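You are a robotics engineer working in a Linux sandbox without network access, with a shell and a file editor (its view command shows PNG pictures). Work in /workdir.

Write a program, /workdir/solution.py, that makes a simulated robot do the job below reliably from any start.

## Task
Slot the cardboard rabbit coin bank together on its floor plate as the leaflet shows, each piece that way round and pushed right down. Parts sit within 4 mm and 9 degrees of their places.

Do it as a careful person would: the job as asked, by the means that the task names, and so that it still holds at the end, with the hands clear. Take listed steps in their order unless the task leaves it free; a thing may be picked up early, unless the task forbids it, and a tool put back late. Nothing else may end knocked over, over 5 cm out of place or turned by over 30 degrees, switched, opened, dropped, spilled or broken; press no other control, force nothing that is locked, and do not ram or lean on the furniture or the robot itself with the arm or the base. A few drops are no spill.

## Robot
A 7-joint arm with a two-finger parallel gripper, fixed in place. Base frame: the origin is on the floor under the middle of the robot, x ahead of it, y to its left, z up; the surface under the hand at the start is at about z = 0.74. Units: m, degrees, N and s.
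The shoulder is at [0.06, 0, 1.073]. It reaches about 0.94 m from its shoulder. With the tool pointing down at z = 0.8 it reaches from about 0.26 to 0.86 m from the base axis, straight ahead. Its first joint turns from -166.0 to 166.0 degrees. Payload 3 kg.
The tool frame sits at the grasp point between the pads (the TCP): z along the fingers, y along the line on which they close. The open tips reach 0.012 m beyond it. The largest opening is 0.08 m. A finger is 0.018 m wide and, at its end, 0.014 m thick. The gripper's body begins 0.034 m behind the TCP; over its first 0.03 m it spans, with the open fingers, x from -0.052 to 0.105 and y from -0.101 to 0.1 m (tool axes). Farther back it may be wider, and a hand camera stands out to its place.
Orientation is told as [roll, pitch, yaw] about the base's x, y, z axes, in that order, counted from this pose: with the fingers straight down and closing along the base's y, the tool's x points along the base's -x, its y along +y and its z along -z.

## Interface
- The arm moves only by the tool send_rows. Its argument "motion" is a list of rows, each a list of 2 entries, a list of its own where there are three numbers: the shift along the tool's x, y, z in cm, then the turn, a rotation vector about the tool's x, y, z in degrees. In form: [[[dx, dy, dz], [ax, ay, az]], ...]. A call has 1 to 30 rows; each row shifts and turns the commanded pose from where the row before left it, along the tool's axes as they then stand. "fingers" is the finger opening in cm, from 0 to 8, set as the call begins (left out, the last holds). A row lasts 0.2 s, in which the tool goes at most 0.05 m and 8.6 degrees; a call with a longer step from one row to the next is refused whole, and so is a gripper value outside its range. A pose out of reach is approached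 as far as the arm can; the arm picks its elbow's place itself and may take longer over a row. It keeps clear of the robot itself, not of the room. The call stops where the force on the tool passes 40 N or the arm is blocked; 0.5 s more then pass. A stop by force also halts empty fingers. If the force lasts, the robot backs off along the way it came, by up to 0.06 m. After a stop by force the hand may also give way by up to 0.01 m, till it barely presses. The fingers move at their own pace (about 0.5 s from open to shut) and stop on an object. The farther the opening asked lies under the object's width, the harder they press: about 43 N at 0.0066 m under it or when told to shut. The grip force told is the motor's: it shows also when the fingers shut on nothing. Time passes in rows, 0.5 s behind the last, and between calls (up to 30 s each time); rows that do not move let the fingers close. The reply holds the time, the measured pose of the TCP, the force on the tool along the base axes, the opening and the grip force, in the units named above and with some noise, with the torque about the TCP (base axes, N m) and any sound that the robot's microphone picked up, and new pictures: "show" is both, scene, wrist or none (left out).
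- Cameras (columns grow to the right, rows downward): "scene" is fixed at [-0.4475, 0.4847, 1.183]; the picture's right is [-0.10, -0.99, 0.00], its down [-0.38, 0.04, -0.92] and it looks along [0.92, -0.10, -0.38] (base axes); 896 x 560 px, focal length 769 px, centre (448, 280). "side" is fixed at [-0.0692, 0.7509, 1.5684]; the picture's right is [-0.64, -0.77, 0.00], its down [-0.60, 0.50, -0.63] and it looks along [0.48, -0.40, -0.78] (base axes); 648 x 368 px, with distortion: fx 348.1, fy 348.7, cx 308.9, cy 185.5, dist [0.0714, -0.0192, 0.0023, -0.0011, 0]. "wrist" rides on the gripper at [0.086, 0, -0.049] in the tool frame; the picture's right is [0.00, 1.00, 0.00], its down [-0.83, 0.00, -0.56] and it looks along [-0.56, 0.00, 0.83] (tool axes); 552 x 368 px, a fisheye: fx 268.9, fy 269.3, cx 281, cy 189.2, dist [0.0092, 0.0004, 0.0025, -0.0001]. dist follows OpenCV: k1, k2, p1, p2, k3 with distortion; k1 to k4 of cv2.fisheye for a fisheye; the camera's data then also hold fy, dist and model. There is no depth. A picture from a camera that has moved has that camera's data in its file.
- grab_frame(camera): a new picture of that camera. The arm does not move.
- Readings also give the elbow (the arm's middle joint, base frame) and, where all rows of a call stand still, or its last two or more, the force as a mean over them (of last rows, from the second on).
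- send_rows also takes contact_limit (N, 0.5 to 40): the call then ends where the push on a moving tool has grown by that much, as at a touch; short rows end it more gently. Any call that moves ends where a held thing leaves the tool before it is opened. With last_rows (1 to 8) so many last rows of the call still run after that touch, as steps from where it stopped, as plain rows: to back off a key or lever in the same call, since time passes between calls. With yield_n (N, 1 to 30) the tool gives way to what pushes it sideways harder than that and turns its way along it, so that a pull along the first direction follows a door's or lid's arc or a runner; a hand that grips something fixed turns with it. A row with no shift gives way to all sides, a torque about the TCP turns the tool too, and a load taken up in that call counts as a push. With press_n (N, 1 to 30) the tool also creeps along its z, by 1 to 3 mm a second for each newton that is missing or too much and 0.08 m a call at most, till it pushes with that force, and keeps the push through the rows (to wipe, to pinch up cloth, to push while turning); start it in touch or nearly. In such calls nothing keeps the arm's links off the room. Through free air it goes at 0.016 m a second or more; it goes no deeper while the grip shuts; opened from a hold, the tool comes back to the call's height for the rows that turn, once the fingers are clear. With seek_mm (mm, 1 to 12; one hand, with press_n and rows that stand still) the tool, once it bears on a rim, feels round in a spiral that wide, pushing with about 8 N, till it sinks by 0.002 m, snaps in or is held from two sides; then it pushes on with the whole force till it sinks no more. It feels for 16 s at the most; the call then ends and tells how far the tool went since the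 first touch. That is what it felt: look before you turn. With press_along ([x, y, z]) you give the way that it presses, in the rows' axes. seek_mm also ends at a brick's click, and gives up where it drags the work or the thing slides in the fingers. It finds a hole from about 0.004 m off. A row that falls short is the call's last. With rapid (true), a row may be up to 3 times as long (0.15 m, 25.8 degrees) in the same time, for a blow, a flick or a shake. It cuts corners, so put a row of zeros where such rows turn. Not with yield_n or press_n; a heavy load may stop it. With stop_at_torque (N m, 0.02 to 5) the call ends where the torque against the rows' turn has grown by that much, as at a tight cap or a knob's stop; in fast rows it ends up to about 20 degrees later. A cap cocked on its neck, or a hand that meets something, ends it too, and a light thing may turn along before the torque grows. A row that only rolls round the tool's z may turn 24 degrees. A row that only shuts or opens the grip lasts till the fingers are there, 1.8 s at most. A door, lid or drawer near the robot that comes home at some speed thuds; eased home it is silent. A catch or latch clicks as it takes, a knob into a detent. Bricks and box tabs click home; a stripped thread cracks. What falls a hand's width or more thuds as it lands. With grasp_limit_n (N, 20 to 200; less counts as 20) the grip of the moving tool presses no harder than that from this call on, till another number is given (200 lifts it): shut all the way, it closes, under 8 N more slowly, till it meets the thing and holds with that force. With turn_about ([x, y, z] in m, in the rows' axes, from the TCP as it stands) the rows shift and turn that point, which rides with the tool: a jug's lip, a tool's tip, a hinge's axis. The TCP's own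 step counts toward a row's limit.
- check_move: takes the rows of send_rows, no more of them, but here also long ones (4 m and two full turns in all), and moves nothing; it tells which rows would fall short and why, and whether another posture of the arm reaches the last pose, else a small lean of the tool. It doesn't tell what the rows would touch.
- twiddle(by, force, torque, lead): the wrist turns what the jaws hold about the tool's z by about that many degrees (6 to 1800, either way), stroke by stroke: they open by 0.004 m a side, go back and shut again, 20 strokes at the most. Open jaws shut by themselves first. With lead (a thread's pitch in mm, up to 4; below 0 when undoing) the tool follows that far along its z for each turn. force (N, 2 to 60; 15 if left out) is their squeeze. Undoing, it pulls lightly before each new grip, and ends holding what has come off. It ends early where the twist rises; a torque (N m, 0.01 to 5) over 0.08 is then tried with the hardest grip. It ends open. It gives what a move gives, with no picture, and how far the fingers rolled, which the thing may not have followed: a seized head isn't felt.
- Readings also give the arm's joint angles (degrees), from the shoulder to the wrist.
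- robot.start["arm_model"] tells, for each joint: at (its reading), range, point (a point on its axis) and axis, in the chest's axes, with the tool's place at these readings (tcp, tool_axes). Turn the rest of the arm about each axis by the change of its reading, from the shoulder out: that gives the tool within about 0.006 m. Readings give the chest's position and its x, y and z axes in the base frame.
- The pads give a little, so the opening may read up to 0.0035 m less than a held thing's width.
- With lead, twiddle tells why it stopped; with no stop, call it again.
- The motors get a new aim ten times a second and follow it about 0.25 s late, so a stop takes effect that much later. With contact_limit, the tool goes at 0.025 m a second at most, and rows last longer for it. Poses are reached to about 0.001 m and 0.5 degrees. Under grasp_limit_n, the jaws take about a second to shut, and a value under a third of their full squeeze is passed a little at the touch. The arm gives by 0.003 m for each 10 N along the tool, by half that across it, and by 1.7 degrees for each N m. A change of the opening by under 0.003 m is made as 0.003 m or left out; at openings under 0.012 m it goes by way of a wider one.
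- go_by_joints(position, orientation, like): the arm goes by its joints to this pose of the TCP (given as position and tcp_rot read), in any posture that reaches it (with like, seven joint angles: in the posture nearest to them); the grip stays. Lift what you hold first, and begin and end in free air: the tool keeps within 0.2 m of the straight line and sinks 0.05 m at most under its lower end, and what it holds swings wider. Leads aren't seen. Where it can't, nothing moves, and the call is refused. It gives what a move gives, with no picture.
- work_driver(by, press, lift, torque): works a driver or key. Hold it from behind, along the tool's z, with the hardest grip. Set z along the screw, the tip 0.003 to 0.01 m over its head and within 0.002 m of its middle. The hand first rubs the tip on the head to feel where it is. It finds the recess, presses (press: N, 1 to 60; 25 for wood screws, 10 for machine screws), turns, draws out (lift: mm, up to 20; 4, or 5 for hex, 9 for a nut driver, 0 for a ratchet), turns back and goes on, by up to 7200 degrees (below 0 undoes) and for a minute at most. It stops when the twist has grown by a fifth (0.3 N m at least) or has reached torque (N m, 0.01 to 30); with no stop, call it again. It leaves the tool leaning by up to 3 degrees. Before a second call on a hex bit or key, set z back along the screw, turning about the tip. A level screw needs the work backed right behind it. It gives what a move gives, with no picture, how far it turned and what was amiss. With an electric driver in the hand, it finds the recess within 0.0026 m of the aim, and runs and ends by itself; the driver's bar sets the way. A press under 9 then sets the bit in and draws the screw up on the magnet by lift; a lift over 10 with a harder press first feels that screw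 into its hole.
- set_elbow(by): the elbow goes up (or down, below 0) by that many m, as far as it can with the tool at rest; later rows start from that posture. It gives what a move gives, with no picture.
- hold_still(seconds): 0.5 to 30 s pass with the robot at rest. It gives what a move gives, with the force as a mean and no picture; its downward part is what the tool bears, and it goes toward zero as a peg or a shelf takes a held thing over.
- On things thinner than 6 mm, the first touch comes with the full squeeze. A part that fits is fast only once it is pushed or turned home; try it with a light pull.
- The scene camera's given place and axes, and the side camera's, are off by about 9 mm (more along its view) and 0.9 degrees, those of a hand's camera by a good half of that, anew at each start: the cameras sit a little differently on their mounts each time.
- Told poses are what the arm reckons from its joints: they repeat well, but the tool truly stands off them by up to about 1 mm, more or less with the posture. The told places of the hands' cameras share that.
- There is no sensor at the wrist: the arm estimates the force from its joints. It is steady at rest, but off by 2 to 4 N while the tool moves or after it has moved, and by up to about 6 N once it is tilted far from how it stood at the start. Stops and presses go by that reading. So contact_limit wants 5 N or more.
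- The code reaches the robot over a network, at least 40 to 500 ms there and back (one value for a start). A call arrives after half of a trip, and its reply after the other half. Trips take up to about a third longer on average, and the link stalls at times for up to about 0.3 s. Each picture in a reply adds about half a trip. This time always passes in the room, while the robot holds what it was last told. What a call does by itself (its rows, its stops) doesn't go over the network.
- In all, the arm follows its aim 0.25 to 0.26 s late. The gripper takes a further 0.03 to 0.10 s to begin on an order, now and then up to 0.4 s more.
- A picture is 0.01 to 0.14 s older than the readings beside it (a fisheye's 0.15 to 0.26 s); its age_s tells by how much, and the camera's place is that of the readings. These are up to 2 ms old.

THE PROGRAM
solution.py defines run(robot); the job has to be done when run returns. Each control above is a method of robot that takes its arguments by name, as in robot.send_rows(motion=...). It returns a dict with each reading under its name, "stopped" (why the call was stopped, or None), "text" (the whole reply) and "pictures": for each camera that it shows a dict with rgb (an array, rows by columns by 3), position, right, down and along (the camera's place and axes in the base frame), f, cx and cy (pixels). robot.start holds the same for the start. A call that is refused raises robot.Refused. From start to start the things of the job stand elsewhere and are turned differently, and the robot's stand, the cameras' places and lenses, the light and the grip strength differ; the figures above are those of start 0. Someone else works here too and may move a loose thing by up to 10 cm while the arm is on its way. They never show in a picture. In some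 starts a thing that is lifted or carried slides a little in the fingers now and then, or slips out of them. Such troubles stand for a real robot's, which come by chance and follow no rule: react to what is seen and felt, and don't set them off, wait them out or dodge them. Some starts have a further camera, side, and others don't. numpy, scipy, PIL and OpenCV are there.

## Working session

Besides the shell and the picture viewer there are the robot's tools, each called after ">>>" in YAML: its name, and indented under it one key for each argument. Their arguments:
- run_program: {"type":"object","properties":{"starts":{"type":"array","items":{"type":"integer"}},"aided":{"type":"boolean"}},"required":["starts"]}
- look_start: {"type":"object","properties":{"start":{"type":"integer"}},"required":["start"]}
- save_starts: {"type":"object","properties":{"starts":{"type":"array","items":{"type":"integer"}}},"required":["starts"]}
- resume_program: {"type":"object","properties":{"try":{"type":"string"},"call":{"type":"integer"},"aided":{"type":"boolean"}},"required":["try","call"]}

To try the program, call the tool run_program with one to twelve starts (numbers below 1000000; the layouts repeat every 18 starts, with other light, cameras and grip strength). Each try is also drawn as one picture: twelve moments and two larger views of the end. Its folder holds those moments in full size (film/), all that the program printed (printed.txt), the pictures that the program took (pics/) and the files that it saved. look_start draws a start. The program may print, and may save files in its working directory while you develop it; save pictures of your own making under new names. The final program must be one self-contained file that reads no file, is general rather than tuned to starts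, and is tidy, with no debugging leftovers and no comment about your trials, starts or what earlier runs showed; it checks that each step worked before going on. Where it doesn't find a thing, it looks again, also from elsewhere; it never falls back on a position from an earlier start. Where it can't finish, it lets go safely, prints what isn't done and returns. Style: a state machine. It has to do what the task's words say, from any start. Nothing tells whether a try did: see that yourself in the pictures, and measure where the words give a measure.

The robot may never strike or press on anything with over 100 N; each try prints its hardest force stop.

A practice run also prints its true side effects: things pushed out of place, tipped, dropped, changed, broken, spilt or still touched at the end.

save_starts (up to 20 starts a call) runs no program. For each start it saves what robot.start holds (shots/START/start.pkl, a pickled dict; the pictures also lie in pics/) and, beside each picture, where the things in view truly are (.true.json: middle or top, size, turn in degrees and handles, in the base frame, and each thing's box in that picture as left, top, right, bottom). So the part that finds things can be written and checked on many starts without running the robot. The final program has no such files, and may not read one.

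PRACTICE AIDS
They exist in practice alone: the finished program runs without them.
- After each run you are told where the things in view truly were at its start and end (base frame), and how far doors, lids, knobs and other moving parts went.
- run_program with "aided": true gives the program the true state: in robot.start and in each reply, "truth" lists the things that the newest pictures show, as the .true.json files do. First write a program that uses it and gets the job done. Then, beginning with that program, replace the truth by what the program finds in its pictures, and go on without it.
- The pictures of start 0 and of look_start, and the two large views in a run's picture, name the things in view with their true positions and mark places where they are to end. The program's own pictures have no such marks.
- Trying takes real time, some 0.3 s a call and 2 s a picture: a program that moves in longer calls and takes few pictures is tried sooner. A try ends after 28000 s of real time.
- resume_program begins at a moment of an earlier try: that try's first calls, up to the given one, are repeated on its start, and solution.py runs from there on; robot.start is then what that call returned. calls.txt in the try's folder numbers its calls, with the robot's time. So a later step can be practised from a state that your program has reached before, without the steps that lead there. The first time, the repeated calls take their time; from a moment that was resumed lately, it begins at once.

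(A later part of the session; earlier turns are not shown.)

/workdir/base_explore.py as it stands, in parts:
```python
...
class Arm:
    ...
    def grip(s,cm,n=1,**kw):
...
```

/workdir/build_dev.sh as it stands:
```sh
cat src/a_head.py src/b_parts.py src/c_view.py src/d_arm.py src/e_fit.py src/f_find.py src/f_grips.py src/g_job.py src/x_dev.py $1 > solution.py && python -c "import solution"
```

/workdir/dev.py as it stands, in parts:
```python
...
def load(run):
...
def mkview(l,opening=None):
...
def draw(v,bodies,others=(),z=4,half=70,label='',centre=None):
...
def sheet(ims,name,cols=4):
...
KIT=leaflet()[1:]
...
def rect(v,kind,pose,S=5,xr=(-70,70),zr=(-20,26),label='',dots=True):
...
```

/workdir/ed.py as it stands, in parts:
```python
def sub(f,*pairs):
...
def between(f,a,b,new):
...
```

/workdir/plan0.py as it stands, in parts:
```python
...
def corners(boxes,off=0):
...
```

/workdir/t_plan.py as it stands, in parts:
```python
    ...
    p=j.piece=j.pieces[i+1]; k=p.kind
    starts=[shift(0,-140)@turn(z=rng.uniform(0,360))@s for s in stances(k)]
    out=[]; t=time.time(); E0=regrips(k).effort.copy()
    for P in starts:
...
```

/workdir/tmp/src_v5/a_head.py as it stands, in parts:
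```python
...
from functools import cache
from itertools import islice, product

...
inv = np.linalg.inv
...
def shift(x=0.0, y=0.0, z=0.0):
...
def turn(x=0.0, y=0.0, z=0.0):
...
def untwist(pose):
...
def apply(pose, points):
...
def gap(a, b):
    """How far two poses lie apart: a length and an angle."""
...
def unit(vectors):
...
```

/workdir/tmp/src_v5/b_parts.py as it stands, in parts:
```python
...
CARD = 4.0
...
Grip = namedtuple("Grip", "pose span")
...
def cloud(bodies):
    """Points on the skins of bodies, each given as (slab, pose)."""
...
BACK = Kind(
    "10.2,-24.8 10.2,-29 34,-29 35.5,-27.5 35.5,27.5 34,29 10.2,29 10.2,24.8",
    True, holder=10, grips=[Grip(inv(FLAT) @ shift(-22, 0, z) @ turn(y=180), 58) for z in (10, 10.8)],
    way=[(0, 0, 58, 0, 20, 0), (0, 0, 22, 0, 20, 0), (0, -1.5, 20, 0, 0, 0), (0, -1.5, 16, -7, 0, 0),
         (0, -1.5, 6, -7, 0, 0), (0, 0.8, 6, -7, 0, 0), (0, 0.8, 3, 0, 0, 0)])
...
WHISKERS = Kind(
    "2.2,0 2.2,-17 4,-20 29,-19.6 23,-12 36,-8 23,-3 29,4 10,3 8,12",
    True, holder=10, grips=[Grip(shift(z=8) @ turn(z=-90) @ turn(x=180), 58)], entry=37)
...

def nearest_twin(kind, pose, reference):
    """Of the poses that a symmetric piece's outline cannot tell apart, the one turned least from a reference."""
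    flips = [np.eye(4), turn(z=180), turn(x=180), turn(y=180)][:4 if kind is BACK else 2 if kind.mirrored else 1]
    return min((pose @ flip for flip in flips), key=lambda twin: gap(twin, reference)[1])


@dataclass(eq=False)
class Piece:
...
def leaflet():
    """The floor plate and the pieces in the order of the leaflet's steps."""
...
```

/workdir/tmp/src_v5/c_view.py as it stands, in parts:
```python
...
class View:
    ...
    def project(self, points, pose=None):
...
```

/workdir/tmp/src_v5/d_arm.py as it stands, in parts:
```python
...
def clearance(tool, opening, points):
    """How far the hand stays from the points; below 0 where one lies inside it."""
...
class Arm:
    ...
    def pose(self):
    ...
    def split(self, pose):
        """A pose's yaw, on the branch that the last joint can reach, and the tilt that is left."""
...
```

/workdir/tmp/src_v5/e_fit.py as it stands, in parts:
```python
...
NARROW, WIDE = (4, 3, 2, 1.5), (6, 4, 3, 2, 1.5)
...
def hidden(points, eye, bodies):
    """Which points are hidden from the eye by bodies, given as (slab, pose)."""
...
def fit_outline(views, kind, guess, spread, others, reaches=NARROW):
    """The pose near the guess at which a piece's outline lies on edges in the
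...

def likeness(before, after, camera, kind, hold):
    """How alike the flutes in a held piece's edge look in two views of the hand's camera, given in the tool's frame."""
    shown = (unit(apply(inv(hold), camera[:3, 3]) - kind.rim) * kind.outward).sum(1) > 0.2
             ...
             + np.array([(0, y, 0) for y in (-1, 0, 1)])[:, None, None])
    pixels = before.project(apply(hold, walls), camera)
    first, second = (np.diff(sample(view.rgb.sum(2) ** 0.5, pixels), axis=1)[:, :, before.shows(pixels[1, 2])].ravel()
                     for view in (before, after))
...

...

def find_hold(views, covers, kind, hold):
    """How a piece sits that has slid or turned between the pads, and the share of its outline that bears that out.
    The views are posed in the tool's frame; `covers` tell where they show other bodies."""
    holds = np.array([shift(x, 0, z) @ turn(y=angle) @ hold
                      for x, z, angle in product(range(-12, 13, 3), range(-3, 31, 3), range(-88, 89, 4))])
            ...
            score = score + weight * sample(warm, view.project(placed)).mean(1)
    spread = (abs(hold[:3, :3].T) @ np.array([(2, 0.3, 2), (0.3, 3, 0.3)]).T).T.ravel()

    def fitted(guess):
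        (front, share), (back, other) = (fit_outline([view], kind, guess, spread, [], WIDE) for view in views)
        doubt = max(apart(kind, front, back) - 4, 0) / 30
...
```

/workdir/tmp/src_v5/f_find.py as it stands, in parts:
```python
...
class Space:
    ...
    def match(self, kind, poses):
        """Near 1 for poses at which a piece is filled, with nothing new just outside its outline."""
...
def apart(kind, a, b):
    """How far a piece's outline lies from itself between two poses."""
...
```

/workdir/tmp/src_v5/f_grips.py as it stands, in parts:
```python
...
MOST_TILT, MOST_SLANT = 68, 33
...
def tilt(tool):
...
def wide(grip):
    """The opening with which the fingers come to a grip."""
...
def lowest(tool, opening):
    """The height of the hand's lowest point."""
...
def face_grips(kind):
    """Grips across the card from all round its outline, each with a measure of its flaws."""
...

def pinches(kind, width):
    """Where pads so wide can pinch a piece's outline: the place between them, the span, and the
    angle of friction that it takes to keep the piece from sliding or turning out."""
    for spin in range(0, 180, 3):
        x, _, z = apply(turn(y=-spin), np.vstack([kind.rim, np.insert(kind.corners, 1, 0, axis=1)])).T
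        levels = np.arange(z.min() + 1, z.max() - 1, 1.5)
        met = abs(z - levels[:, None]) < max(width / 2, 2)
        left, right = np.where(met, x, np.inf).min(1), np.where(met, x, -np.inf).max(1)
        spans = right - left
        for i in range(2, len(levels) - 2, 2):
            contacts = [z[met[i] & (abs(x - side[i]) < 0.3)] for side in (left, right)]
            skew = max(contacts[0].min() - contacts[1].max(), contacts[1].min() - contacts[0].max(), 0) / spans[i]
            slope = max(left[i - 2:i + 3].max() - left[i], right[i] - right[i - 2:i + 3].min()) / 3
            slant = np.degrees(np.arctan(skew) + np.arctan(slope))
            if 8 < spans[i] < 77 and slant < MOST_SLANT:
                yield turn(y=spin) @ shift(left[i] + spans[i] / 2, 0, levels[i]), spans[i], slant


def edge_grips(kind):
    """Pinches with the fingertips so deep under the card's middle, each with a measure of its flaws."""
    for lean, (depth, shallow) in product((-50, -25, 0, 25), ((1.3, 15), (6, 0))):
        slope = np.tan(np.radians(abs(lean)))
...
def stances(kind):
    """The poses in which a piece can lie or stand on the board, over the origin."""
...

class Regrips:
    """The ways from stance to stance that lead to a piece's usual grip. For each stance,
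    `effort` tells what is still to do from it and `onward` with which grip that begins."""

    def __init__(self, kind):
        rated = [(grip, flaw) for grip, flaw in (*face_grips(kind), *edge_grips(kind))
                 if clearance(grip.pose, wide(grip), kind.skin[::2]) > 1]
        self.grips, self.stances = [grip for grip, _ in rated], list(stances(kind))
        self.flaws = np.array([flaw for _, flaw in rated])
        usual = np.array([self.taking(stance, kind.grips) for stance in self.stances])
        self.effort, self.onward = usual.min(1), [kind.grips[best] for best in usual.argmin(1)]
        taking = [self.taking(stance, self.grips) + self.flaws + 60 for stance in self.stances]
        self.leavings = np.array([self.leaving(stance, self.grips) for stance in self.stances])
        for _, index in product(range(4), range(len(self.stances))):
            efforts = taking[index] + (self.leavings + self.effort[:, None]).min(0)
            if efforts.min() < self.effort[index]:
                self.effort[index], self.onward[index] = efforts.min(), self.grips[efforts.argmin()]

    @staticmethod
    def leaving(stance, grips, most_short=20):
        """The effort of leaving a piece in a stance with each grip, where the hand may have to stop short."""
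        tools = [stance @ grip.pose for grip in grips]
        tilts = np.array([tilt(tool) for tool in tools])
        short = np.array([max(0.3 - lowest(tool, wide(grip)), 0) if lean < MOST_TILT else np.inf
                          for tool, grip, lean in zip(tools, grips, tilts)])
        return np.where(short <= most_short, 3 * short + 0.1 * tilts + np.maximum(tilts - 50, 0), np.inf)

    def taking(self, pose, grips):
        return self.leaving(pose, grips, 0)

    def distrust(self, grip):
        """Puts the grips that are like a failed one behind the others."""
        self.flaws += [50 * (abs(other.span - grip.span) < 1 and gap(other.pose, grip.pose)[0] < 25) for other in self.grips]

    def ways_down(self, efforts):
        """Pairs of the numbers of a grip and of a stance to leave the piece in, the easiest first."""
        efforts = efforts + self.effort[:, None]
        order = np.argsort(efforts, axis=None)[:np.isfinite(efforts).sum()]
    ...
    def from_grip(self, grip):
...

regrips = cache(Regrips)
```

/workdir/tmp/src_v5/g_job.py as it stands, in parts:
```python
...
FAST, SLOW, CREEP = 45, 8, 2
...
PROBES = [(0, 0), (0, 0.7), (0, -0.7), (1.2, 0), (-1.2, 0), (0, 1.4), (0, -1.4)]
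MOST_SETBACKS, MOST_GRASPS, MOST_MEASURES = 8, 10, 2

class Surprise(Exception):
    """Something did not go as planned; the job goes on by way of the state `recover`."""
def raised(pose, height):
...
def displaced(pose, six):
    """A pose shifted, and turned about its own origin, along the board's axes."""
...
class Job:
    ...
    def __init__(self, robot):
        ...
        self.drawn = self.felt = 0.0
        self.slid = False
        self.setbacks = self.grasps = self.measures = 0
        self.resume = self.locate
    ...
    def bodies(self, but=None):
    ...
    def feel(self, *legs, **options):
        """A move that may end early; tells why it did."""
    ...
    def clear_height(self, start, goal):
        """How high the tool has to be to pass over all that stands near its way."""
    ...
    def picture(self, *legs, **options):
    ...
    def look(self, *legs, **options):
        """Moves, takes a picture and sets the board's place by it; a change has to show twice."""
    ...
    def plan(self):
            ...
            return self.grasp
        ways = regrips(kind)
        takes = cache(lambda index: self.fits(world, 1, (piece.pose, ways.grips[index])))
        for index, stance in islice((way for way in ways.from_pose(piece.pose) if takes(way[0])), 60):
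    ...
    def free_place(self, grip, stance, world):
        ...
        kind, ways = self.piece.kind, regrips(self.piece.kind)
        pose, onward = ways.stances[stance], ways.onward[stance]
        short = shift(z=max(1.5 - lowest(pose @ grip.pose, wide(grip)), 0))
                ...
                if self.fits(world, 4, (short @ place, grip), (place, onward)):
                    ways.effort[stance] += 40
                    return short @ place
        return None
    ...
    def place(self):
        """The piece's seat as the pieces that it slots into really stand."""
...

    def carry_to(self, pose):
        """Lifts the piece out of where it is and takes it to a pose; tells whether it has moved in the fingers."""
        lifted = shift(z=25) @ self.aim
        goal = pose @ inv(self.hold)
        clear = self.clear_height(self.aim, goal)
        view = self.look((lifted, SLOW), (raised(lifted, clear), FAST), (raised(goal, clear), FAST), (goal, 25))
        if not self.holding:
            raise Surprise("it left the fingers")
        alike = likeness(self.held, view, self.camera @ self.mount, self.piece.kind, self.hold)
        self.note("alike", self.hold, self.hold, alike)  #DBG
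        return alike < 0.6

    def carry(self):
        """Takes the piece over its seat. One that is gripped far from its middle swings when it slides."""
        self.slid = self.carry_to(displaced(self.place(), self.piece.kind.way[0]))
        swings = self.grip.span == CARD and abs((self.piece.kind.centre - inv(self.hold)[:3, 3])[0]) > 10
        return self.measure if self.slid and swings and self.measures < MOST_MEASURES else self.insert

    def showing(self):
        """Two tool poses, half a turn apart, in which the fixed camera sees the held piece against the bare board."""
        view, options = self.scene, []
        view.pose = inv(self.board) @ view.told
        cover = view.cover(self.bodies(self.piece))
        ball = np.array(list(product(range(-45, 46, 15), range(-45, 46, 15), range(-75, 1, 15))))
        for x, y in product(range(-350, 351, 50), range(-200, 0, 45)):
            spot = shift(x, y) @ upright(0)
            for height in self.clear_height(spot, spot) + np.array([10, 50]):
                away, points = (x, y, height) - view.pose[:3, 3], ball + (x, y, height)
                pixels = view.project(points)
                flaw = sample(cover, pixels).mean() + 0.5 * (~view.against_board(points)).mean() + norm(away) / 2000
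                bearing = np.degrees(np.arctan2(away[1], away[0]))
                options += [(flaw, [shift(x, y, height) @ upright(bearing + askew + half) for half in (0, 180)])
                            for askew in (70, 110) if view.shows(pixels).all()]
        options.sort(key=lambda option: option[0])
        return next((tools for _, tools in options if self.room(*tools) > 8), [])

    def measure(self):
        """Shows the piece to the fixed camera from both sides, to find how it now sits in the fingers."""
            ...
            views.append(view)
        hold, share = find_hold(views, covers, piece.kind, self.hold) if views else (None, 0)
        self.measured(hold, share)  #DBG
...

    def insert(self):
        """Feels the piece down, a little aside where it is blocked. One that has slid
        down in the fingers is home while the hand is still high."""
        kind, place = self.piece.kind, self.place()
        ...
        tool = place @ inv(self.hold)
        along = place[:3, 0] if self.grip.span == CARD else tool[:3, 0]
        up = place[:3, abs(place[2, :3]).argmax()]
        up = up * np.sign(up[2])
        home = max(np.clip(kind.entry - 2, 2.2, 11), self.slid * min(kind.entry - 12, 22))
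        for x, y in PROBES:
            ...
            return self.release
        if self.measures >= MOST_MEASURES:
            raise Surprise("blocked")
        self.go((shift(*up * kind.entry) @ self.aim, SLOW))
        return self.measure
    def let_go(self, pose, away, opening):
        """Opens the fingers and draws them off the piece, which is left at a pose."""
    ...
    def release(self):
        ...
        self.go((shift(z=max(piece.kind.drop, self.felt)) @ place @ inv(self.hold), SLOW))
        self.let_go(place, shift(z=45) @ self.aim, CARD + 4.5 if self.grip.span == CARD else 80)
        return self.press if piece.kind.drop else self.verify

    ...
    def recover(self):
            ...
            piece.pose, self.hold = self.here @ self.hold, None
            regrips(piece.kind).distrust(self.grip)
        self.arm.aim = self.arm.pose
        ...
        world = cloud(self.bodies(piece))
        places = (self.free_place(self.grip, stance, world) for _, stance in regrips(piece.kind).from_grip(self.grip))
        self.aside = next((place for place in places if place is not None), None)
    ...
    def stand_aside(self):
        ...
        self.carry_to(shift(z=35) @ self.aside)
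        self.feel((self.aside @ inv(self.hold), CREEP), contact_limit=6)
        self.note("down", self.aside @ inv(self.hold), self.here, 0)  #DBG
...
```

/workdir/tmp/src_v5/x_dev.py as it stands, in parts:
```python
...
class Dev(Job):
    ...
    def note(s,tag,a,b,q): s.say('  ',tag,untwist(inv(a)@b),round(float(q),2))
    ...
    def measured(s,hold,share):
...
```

View /workdir/v/pics.png

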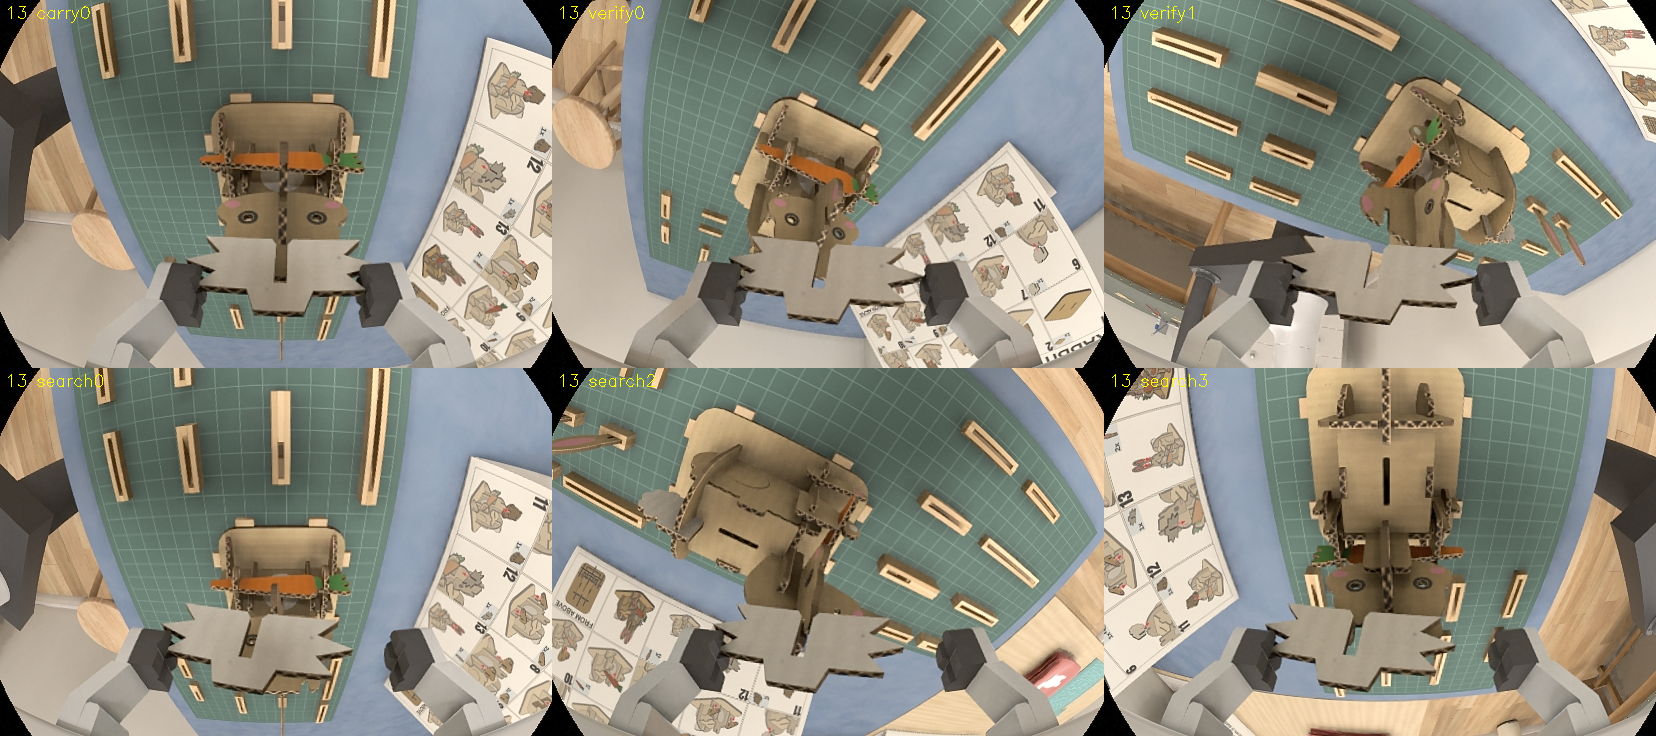

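```bash
cd /workdir; cat > t_inhand.py <<'E'
from dev import *
import sys,re
ims=[]
for run in sorted(sum((glob.glob('runs/%s*'%a) for a in sys.argv[2:]),[])):
    L=load(run[5:])
    for t,l in L.items():
        if not re.match(sys.argv[1],t) or l['hold'] is None or l['opening']<8: continue
        k=KIT[int(t.split()[0])].kind; v=mkview(l); v.pose=inv(l['tool'])@v.told@l['E']; h=l['hold']
        spread=(abs(h[:3,:3].T)@np.array([(1,1,2),(1,3,1)]).T).T.ravel()
        P,sh=fit_outline([v],k,h,spread,[],(10,7)+WIDE)
        six=untwist(shift(*-apply(h,k.centre))@P@inv(h)@shift(*apply(h,k.centre)))
        print(run[5:],t,six.round(1),'%.2f'%sh,'w %.1f'%l['opening'])
        ims.append(draw(v,[(k,P)],z=1,half=170,label=run[-3:]+' '+t))
sheet(ims[:10],'inhand.png',5)
E
python t_inhand.py "(4|13) carry" 023_start40; python t_inhand.py "\d+ stand_aside" 027 028_start316 | head -40
```

```text
023_start400 4 carry0 [-0.   0.1 -0.1  0.2  0.2 -0.1] 0.94 w 57.0
023_start400 13 carry0 [ 0.7 -0.  -0.1  0.7  1.  -0.7] 0.71 w 56.6
023_start401 4 carry0 [ 0.1  0.4 -0.  -0.3  0.4 -0.2] 0.95 w 57.0
023_start401 13 carry0 [0.6 0.5 0.  0.3 0.9 0.1] 0.69 w 56.8
023_start402 4 carry0 [ 0.2 -0.1  0.2  0.2  0.2  0.1] 0.93 w 57.2
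023_start402 13 carry0 [ 0.7  0.3 -0.3 -0.1  1.  -0.3] 0.75 w 56.8
023_start403 4 carry0 [ 1.   0.1  0.5 -0.8  0.4  0.3] 0.91 w 57.2
023_start403 13 carry0 [ 0.8 -0.1 -1.2  0.7  1.6 -0.3] 0.73 w 56.9
023_start404 4 carry0 [-0.5  0.5  0.7 -1.   0.5 -0.1] 0.94 w 57.0
023_start404 13 carry0 [ 0.5  0.3 -0.7 -0.1  0.7  0.1] 0.64 w 56.8
023_start405 4 carry0 [-0.6  0.  -0.4 -0.8  0.6  0. ] 0.94 w 57.2
023_start405 13 carry0 [ 1.   0.4 -0.4  0.4  1.7 -0. ] 0.66 w 56.8
023_start406 4 carry0 [-0.2  0.4  3.  -0.1  4.5 -0.3] 0.85 w 57.0
023_start407 4 carry0 [ 0.4  0.4  0.2 -0.3  0.2  0.2] 0.88 w 57.0
023_start408 4 carry0 [ 0.3  0.1  0.3 -1.1 -0.4  0.2] 0.89 w 57.0
023_start408 13 carry0 [ 0.8  0.4 -0.8 -1.2  2.8  0.8] 0.77 w 56.1
023_start409 4 carry0 [ 0.1  0.3  2.2 -0.2  4.7  0. ] 0.93 w 57.0
023_start409 13 carry0 [ 1.2  0.1 -0.5 -0.2  2.3  0.2] 0.62 w 56.8
027_start400 7 stand_aside1 [-0.8  0.5 -0.3  0.9 -0.5 -0.8] 0.58 w 59.2
027_start400 7 stand_aside2 [ 0.1  0.4 -0.4  0.9 -0.1  1.6] 0.93 w 24.6
027_start400 7 stand_aside3 [ 0.5  0.4 -0.3 -0.2  0.7  0.1] 0.94 w 24.6
027_start400 7 stand_aside4 [ 0.8  0.2  0.1 -0.5 -2.   0.9] 0.37 w 24.6
027_start402 1 stand_aside2 [ 0.3  0.1 -0.4  0.6  0.1  0.1] 0.87 w 65.2
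027_start402 1 stand_aside3 [1.3 0.  0.5 0.5 0.3 0.7] 0.82 w 65.0
027_start403 5 stand_aside1 [-0.8  0.2  0.2 -0.5  2.2  0.3] 0.72 w 52.9
027_start403 5 stand_aside2 [-0.5  0.1  0.2  0.9  0.2 -0.3] 0.92 w 56.9
027_start404 8 stand_aside1 [ 0.2 -0.3  2.1 -2.1  3.8  1. ] 0.83 w 22.3
027_start404 8 stand_aside2 [ 0.7  0.1 -0.3 -1.   0.5  0.1] 0.99 w 50.8
027_start404 11 stand_aside1 [-2.3  0.2 -1.7 -1.  -3.6  0.4] 0.79 w 53.8
027_start404 11 stand_aside2 [ 1.4  1.3  0.7  0.1 -1.4 -0.7] 0.90 w 67.6
027_start404 11 stand_aside3 [ 1.3  0.2  0.1  0.4 -0.3 -0.4] 0.83 w 59.1
027_start404 11 stand_aside4 [ 1.   0.6  1.4  0.3 -1.4  0.1] 0.86 w 67.9
027_start404 11 stand_aside5 [ 1.2  0.3  0.4  0.1 -0.2 -0. ] 0.86 w 59.3
027_start404 11 stand_aside6 [ 1.3  0.7  0.7  0.6 -1.5  0.1] 0.88 w 67.9
027_start404 11 stand_aside7 [-0.1  0.4  0.6 -0.1  0.1 -0.1] 0.88 w 59.3
028_start316 9 stand_aside0 [ 0.2 -0.2  0.4  0.8 -0.8 -1.6] 0.83 w 36.3
028_start316 9 stand_aside1 [-0.2  0.5  1.8 -0.1 -0.7  0.6] 0.85 w 50.8
```

View /workdir/v/inhand.png

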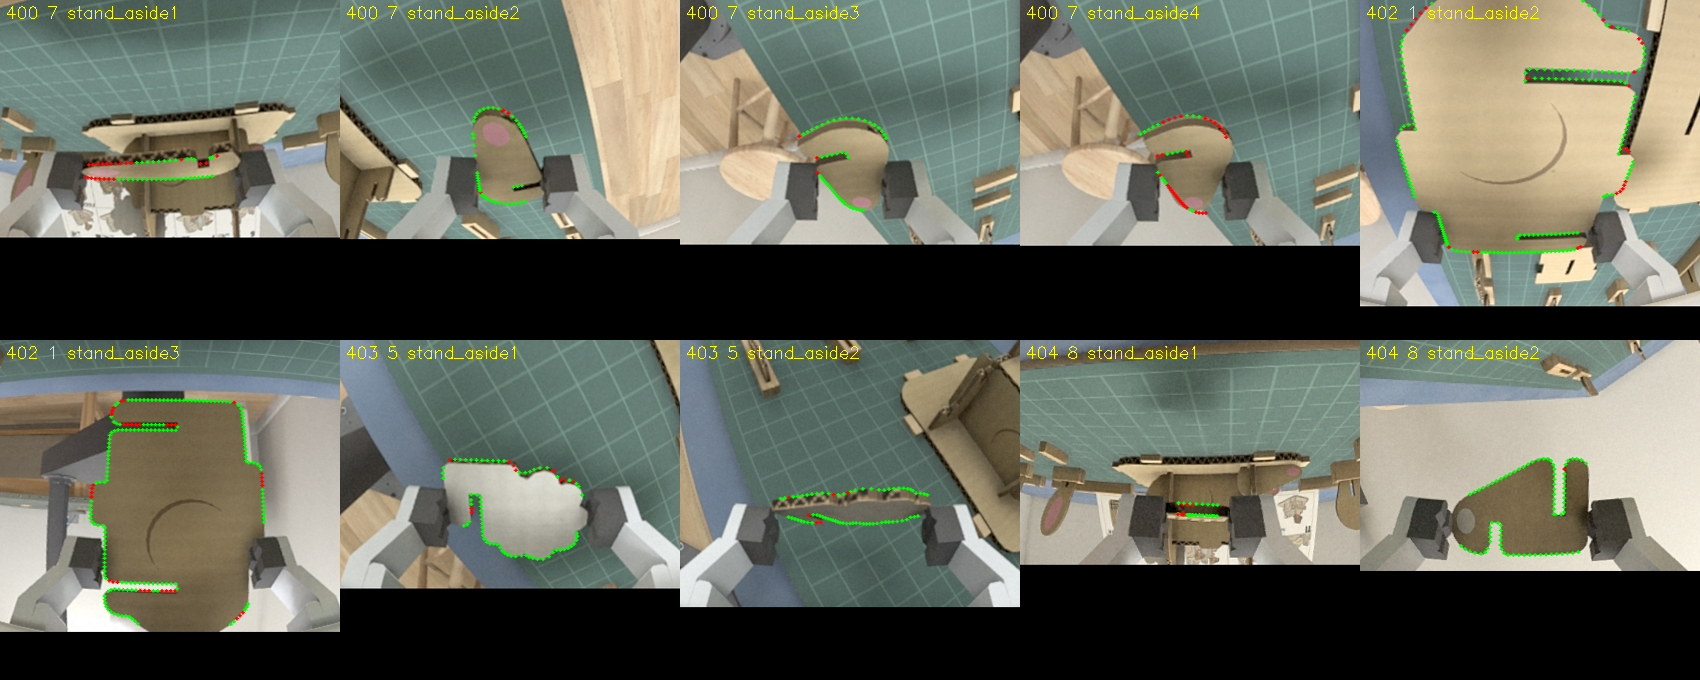

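```bash
cd /workdir; cat > tmp/e1.py <<'E'
from ed import *
sub('e_fit.py',
('''def find_hold(views, covers, kind, hold):
    """How a piece sits that has slid or turned between the pads, and the share of its outline that bears that out.
    The views are posed in the tool's frame; `covers` tell where they show other bodies."""
''','''def loose_in_pads(hold):
    """The spread of a held piece's pose: it may slide and turn in the plane of the pads."""
    return (np.array([(2, 0.3, 2), (0.3, 3, 0.3)]) @ abs(hold[:3, :3])).ravel()


def find_pinched(view, kind, hold):
    """How a pinched piece sits, and the share of its outline that bears that out. The view is posed in the tool's frame."""
    guesses = [shift(z=8) @ turn(y=swing) @ shift(z=-8) @ hold for swing in (0, 8, -8, 16, -16, 26, -26)]
    fits = [fit_outline([view], kind, guess, loose_in_pads(hold), [], (10, 7) + WIDE) for guess in guesses]
    return max(fits, key=lambda fit: fit[1] - apart(kind, fit[0], hold) / 100)


def find_hold(views, covers, kind, hold):
    """The same for a piece that is held by its faces; `covers` tell where the views show other bodies."""
'''),
('''    spread = (abs(hold[:3, :3].T) @ np.array([(2, 0.3, 2), (0.3, 3, 0.3)]).T).T.ravel()
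''',''),
("fit_outline([view], kind, guess, spread, [], WIDE) for view in views)","fit_outline([view], kind, guess, loose_in_pads(hold), [], WIDE) for view in views)"))
between('f_grips.py','def pinches(','def edge_grips','''def pinches(kind, width):
    """Where pads so wide can pinch a piece's outline: the place between them, the span, and the
    angle of friction that it takes to keep the piece from sliding or turning out."""
    outline = np.vstack([kind.rim + part * kind.along for part in (-0.8, -0.4, 0, 0.4, 0.8)])
    for spin in range(0, 180, 3):
        x, _, z = apply(turn(y=-spin), outline).T
        levels = np.arange(z.min() + 1, z.max() + 1, 1.5)
        met = abs(z - levels[:, None]) < max(width / 2, 2)
        left, right = np.where(met, x, np.inf).min(1), np.where(met, x, -np.inf).max(1)
        spans = right - left
        for i in range(1, len(levels) - 1):
            slope = max(abs(side[i - 1:i + 2] - side[i]).max() for side in (left, right)) / 1.5
            if 8 < spans[i] < 77 and slope < 1:
                contacts = [z[met[i] & (abs(x - side[i]) < 0.3)] for side in (left, right)]
                skew = max(contacts[0].min() - contacts[1].max(), contacts[1].min() - contacts[0].max(), 0) / spans[i]
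                slant = np.degrees(np.arctan(skew) + np.arctan(slope))
                if slant < MOST_SLANT:
                    yield turn(y=spin) @ shift(left[i] + spans[i] / 2, 0, levels[i]), spans[i], slant


''')
between('g_job.py','    def carry_to(','    def showing(','''    def carry_to(self, pose):
        """Lifts the piece out of where it is, takes it to a pose and looks at it there."""
        lifted = shift(z=25) @ self.aim
        goal = pose @ inv(self.hold)
        clear = self.clear_height(self.aim, goal)
        view = self.look((lifted, SLOW), (raised(lifted, clear), FAST), (raised(goal, clear), FAST), (goal, 25))
        if not self.holding:
            raise Surprise("it left the fingers")
        view.pose = self.camera @ self.mount
        return view

    def carry(self):
        """Takes the piece over its seat and checks that it has not moved in the fingers."""
        kind = self.piece.kind
        view = self.carry_to(displaced(self.place(), kind.way[0]))
        if self.measures >= MOST_MEASURES:
            return self.insert
        if self.grip.span != CARD:
            return self.reseat(*find_pinched(view, kind, self.hold), 3) or self.insert
        alike = likeness(self.held, view, kind, self.hold)
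        self.note("alike", self.hold, self.hold, alike)  #DBG
        return self.measure if alike < (0.25 if self.measures else 0.7) else self.insert

    def reseat(self, hold, share, least):
        """Takes on a measured hold if the piece has moved by more than the least, and then gives the next state."""
        piece = self.piece
        self.measured(hold, share)  #DBG
        if share < 0.35:
            raise Surprise("not seen in the fingers")
        if apart(piece.kind, hold, self.hold) < least:
            return None
        self.hold, self.grip = hold, Grip(inv(hold), self.grip.span)
        self.measures += self.grip.span != CARD
        reaches = self.fits(cloud(self.bodies(piece)), -3, (shift(z=piece.kind.drop) @ piece.seat, self.grip))
        return self.carry if reaches else self.recover

''')
between('g_job.py','        hold, share = find_hold(views, covers','    def insert(','''        if not views:
            raise Surprise("no place to show it")
        self.held, blocked, self.blocked = self.picture(), self.blocked, False
        return self.reseat(*find_hold(views, covers, piece.kind, self.hold), 0 if blocked else 3) or self.carry

''')
sub('g_job.py',
("        self.slid = False\n","        self.blocked = False\n"),
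("MOST_SETBACKS, MOST_GRASPS, MOST_MEASURES = 8, 10, 2","MOST_SETBACKS, MOST_GRASPS, MOST_MEASURES = 8, 10, 3"),
('''        """Feels the piece down, a little aside where it is blocked. One that has slid
        down in the fingers is home while the hand is still high."""''','''        """Feels the piece down, a little aside where it is blocked."""'''),
("home = max(np.clip(kind.entry - 2, 2.2, 11), self.slid * min(kind.entry - 12, 22))","home = np.clip(kind.entry - 2, 2.2, 11)"),
('''        if self.measures >= MOST_MEASURES:
            raise Surprise("blocked")
''','''        if self.measures >= MOST_MEASURES or self.grip.span != CARD:
            raise Surprise("blocked")
        self.blocked = True
'''),
("self.feel((self.aside @ inv(self.hold), CREEP), contact_limit=6)","self.feel((shift(z=-2) @ self.aside @ inv(self.hold), CREEP), contact_limit=6)"))
between('e_fit.py','def likeness(','    walls =','''def likeness(before, after, kind, hold):
    """How alike the flutes in a held piece's edge look in two views of the hand's camera; `after` is posed in the tool's frame."""
    eye = after.pose[:3, 3]
    shown = (unit(apply(inv(hold), eye) - kind.rim) * kind.outward).sum(1) > 0.2
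    shown &= ~hidden(apply(hold, kind.rim + 0.7 * kind.outward), eye, [(kind, hold)])
''')
sub('e_fit.py',("pixels = before.project(apply(hold, walls), camera)","pixels = after.project(apply(hold, walls))"))
E
PYTHONPATH=. python tmp/e1.py; cat > t_pnull.py <<'E'
from dev import *
import sys,re
res={}
for run in sorted(sum((glob.glob('runs/%s*'%a) for a in sys.argv[1:]),[])):
    try: L=load(run[5:])
    except Exception: continue
    for t in ('4 carry0','13 carry0'):
        l=L.get(t)
        if not l or l.get('hold') is None or l.get('opening',0)<50: continue
        k=KIT[int(t.split()[0])].kind; v=mkview(l); v.pose=inv(l['tool'])@v.told@l['E']; h=l['hold']
        P,sh=find_pinched(v,k,h); res.setdefault(t,[]).append((round(apart(k,P,h),1),round(float(sh),2),run[-3:]))
for t,r in res.items(): print(t,len(r),'apart',[(float(a),n) for a,s,n in sorted(r)[-6:]],'median',np.median([a for a,s,n in r]),'share',sorted(s for a,s,n in r)[:6])
E
python t_pnull.py 01 02; time python t_plan.py 328 "range(16)"
```

```text
4 carry0 52 apart [(1.7, '404'), (2.1, '316'), (2.9, 'rt4'), (3.4, '207'), (5.2, '409'), (5.9, '406')] median 0.8500000000000001 share [0.58, 0.64, 0.69, 0.74, 0.76, 0.76]
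13 carry0 29 apart [(2.8, '405'), (2.8, '308'), (3.7, '103'), (4.7, '409'), (7.0, '401'), (7.4, '411')] median 2.1 share [0.6, 0.63, 0.64, 0.65, 0.66, 0.67]
[  41.01 -691.41  334.25]
far flank  12 flat: E66>89 ok49 | flat: E66>89 ok49 | 89: ok49 | 0: ok0 | -115: F>-180 F>89 ok49 | -168: F>89 ok49 | -180: F>89 ok49
near flank 5 flat: E66>89 ok49 | flat: E66>89 ok49 | 89: ok49 | 0: ok40 | -115: F>0(+7) ok0 | -168: F>89 ok49 | -180: F>89 ok49
chest      23 flat: E62>0 ok0 | flat: E62>0 ok0 | 124: F>124 F>0 ok0 | 0: ok0 | -124: F>0 ok0 | -180: F>124 F>0 ok0
rump       54 flat: E72>0 ok0 | flat: E76>0 ok0 | 89: F>0 ok0 | 0: ok0 | -89: F>0 ok0 | -157: F>-89 F>0 ok0 | -169: F>-89 F>0 ok0 | -180: F>-89 F>0 ok0 | 169: F>89 F>0 ok0 | 157: F>89 F>0 ok0
back       13 flat: ok0 | flat: NONE
tail       19 flat: E57>35(+12) ok5 | flat: E37>89 F>35 ok5 | 89: F>35 ok5 | 35: ok5 | -28: F>35 ok5 | -71: F>-28 ok58 | -169: F>-71 F>-28 ok58
far foot   11 flat: E26>flat E20>-74 F>0 ok25 | flat: E26>flat E20>-74 F>0 ok25 | 160: NONE | 0: F>0 ok25 | -74: F>0(+5) ok25
near foot  5 flat: E26>flat E20>-74 F>0 ok25 | flat: E20>-74 F>0 ok25 | 160: NONE | 0: ok25 | -74: F>0 ok25
far paw    33 flat: E57>flat E51>29(+18) ok29 | flat: E57>flat E51>29(+18) ok29 | -89: E23>flat(+5) E51>29(+18) ok29 | -177: F>-177 F>-89 E23>flat(+5) E51>29(+18) ok29 | 29: F>29 ok29
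near paw   19 flat: E51>29(+18) ok29 | flat: E51>29(+18) ok29 | -89: F>-89 E23>flat(+5) E51>29(+18) ok29 | -177: F>-89 E23>flat(+5) E51>29(+18) ok29 | 29: F>29 ok29
carrot     49 flat: E24>-84 F>4 ok17 | flat: E24>-84 F>4 ok17 | -94: F>4 ok17 | 171: F>171 F>-94 F>4 ok17 | 4: ok17 | -84: F>4(+3) ok17
muzzle     18 flat: E65>38(+5) ok38 | flat: E53>flat E69>38 ok38 | 38: ok38 | -72: F>-72 F>38 ok38 | -122: F>-72 F>38 ok38
face       51 flat: E63>flat E63>-3 ok3 | flat: E67>-109 F>-3 ok3 | 109: F>109 F>-3 ok3 | -3: ok3 | -109: F>-109 F>-3 ok3 | -180: F>109 F>-3 ok3
whiskers   10 flat: E31>flat E37>0(+7) ok0 | flat: E57>0(+8) ok0 | 0: ok0 | -180: NONE
far ear    14 flat: E20>flat E29>-2 ok2 | flat: E25>-2 ok2 | -2: F>-2 ok2 | -78: F>-2 ok2 | 94: F>-2 ok2
near ear   5 flat: E30>-2 ok2 | flat: E29>-2 ok2 | -2: F>-2 ok2 | -78: F>-2 ok2 | 94: F>-2 ok2
real	5m40.450s
user	5m37.942s
sys	0m0.091s
```

```bash
cd /workdir; cat > tmp/e2.py <<'E'
from ed import *
between('f_grips.py','class Regrips:','    def distrust','''class Regrips:
    """The ways from stance to stance that lead a piece to its seat, which is stance 0. For each stance,
    `effort` tells what is still to do from it and `onward` with which grip that begins."""

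    def __init__(self, piece):
        kind = piece.kind
        rated = [(grip, flaw) for grip, flaw in (*face_grips(kind), *edge_grips(kind))
                 if clearance(grip.pose, wide(grip), kind.skin[::2]) > 1]
        self.grips, self.stances = [grip for grip, _ in rated], [piece.seat, *stances(kind)]
        self.flaws = np.array([flaw for _, flaw in rated])
        self.leavings = np.array([self.leaving(stance, self.grips) for stance in self.stances])
        built = cloud((other.kind, other.seat) for other in takewhile(lambda other: other.name != piece.name, leaflet()))
        for index in np.flatnonzero(np.isfinite(self.leavings[0])):
            grip = self.grips[index]
            if kind is BACK or clearance(piece.seat @ grip.pose, wide(grip), built[::2]) < 2:
                self.leavings[0, index] = np.inf
        usual = np.array([self.leaving(stance, kind.grips, 0) for stance in self.stances])
        self.effort, self.onward = usual.min(1), [kind.grips[best] for best in usual.argmin(1)]
        self.effort[0] = 40
        taking = [self.leaving(stance, self.grips, 0) + self.flaws + 60 for stance in self.stances]
        for _, index in product(range(4), range(1, len(self.stances))):
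            efforts = taking[index] + (self.leavings + self.effort[:, None]).min(0)
            if efforts.min() < self.effort[index]:
                self.effort[index], self.onward[index] = efforts.min(), self.grips[efforts.argmin()]

    @staticmethod
    def leaving(stance, grips, most_short=None):
        """The effort of leaving a piece in a stance with each grip. The hand may have to stop short of the board."""
        if most_short is None:
            most_short = 20 if abs(stance[2, 1]) > 0.9 else 1
        tools = [stance @ grip.pose for grip in grips]
        tilts = np.array([tilt(tool) for tool in tools])
        short = np.array([max(0.3 - lowest(tool, wide(grip)), 0) if lean < MOST_TILT else np.inf
                          for tool, grip, lean in zip(tools, grips, tilts)])
        return np.where(short <= most_short, 3 * short + 0.1 * tilts + np.maximum(tilts - 50, 0), np.inf)

''')
between('f_grips.py','    def ways_down','regrips = cache','''    def ways_from(self, poses):
        """Numbers of one of the poses, of a stance and of a grip that leads from the one to the other, the easiest first."""
        taking = np.array([self.leaving(pose, self.grips, 0) + self.flaws for pose in poses])
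        return easiest(taking[:, None] + self.leavings + self.effort[:, None])

    def stances_for(self, grip):
        """Numbers of the stances on the board in which a grip can leave the piece, the easiest first."""
        efforts = np.array([self.leaving(stance, [grip])[0] for stance in self.stances]) + self.effort
        return [stance for stance, in easiest(efforts) if stance]


''')
sub('f_grips.py',('class Regrips:','''def easiest(efforts):
    """The indices of the finite efforts, from the least up."""
    order = np.argsort(efforts, axis=None)[:np.isfinite(efforts).sum()]
    return zip(*np.unravel_index(order, efforts.shape))


class Regrips:'''))
sub('a_head.py',('import islice, product','import islice, product, takewhile'))
between('b_parts.py','def nearest_twin','@dataclass','''def twins(kind, pose):
    """The poses that a symmetric piece's outline cannot tell apart."""
    flips = [np.eye(4), turn(z=180), turn(x=180), turn(y=180)]
    return [pose @ flip for flip in flips[:4 if kind is BACK else 2 if kind.mirrored else 1]]


def nearest_twin(kind, pose, reference):
    return min(twins(kind, pose), key=lambda twin: gap(twin, reference)[1])


''')
between('g_job.py','        ways = regrips(kind)\n        takes','        pose, onward =','''        ways, poses = regrips(piece), twins(kind, piece.pose)
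        takes = cache(lambda twin, index: self.fits(world, 1, (poses[twin], ways.grips[index])))
        for twin, stance, index in islice((way for way in ways.ways_from(poses) if takes(*way[::2])), 60):
            self.grip = ways.grips[index]
            self.aside = self.free_place(self.grip, stance, world) if stance else None
            if self.aside is not None or not stance and self.fits(world, 1, (piece.seat, self.grip)):
                piece.pose = poses[twin]
                ways.effort[stance] += 40
                return self.grasp
        raise Surprise("no grip fits")

    def free_place(self, grip, stance, world):
        """Where on the bare board a grip can leave the piece in a stance for the next one to take it, or None."""
        kind, ways = self.piece.kind, regrips(self.piece)
''')
sub('g_job.py',("                    ways.effort[stance] += 40\n                    return short","                    return short"),
("regrips(piece.kind).distrust","regrips(piece).distrust"),
("for _, stance in regrips(piece.kind).from_grip(self.grip))","for stance in regrips(piece).stances_for(self.grip))"),
('''        along = place[:3, 0] if self.grip.span == CARD else tool[:3, 0]
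''',''),
("        home = np.clip(","        along = unit(np.cross(tool[:3, 1], up))\n        home = np.clip("),
('''        self.let_go(place, shift(z=45) @ self.aim, CARD + 4.5 if self.grip.span == CARD else 80)
''','''        if self.grip.span == CARD:
            self.let_go(place, shift(z=45) @ self.aim, CARD + 4.5)
        else:
            self.let_go(place, self.aim @ shift(z=-45), 80 if self.grip.span > 55 else wide(self.grip))
'''))
E
PYTHONPATH=. python tmp/e2.py; sed -i 's/regrips(k)/regrips(p)/g; s/for s in stances(k)\]/for s in list(stances(k))[:int(sys.argv[3])]]/; s/steps.append(.ok%d.%tilt(p.pose@j.grip.pose))/steps.append("ok%s%d"%("" if any(j.grip is g for g in k.grips) else "[%d]"%j.grip.span,tilt(p.pose@j.grip.pose)))/' t_plan.py; (python t_plan.py 328 "[0,2,3,5,6,7,8]" 2 & python t_plan.py 328 "[9,10,11,12,13,14,15]" 2; wait)
```

```text
[  41.01 -691.41  334.25]
far flank  7 flat: E66>89 ok49 | flat: E66>89 ok49
[  41.01 -691.41  334.25]
near paw   12 flat: E52>flat ok[51]50 | flat: E57>flat E23>-89 ok[4]39
chest      15 flat: E28>0 ok0 | flat: E62>0 ok0
rump       7 flat: E73>0 ok0 | flat: E76>0 ok0
carrot     24 flat: E27>flat E24>-84 F>4 ok17 | flat: E13>-84 F>4 ok17
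tail       16 flat: E44>-28 ok58 | flat: E35>-71 F>-28 ok58
muzzle     15 flat: E69>38 ok38 | flat: E62>38 ok38
far foot   9 flat: E60>flat E20>-74 F>0 ok25 | flat: E60>flat E20>-74 F>0 ok25
near foot  9 flat: E17>-74 F>0 ok25 | flat: E26>flat E20>-74 F>0 ok25
face       23 flat: E63>-3 ok3 | flat: E67>-109 F>-3 ok3
far paw    17 flat: E37>flat E23>-89 ok[4]39 | flat: E23>-89 ok[4]39
whiskers   20 flat: ok[65]25 | flat: ok[65]25
far ear    16 flat: E29>-2 ok2 | flat: E25>-2 ok2
near ear   14 flat: E30>-2 ok2 | flat: E29>-2 ok2
```

```bash
cd /workdir; cat > t_wh4.py <<'E'
from dev import *
k=WHISKERS; acc=[]
for run in sorted(glob.glob('runs/02[38]*')):
    L=load(run[5:]); l=L.get('13 carry0')
    if not l or l.get('hold') is None: continue
    v=mkview(l); v.pose=inv(l['tool'])@v.told@l['E']; h=l['hold']
    P,sh=fit_outline([v],k,h,(0.5,0.5,0.3,0.3,0.3,0.3),[],WIDE)
    acc.append((v,P))
print(len(acc))
im=np.mean([rect(v,k,P,12,(-42,42),(-25,17),dots=False) for v,P in acc],0).astype(np.uint8)
for x,z in k.corners: cv2.circle(im,(int((x+42)*12),int((17-z)*12)),3,(255,0,0),-1)
cv2.polylines(im,[np.int32(np.c_[(k.corners[:,0]+42)*12,(17-k.corners[:,1])*12])],True,(0,0,255),1)
sheet([im],'wh.png',1)
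E
python t_wh4.py
```

```text
13
```

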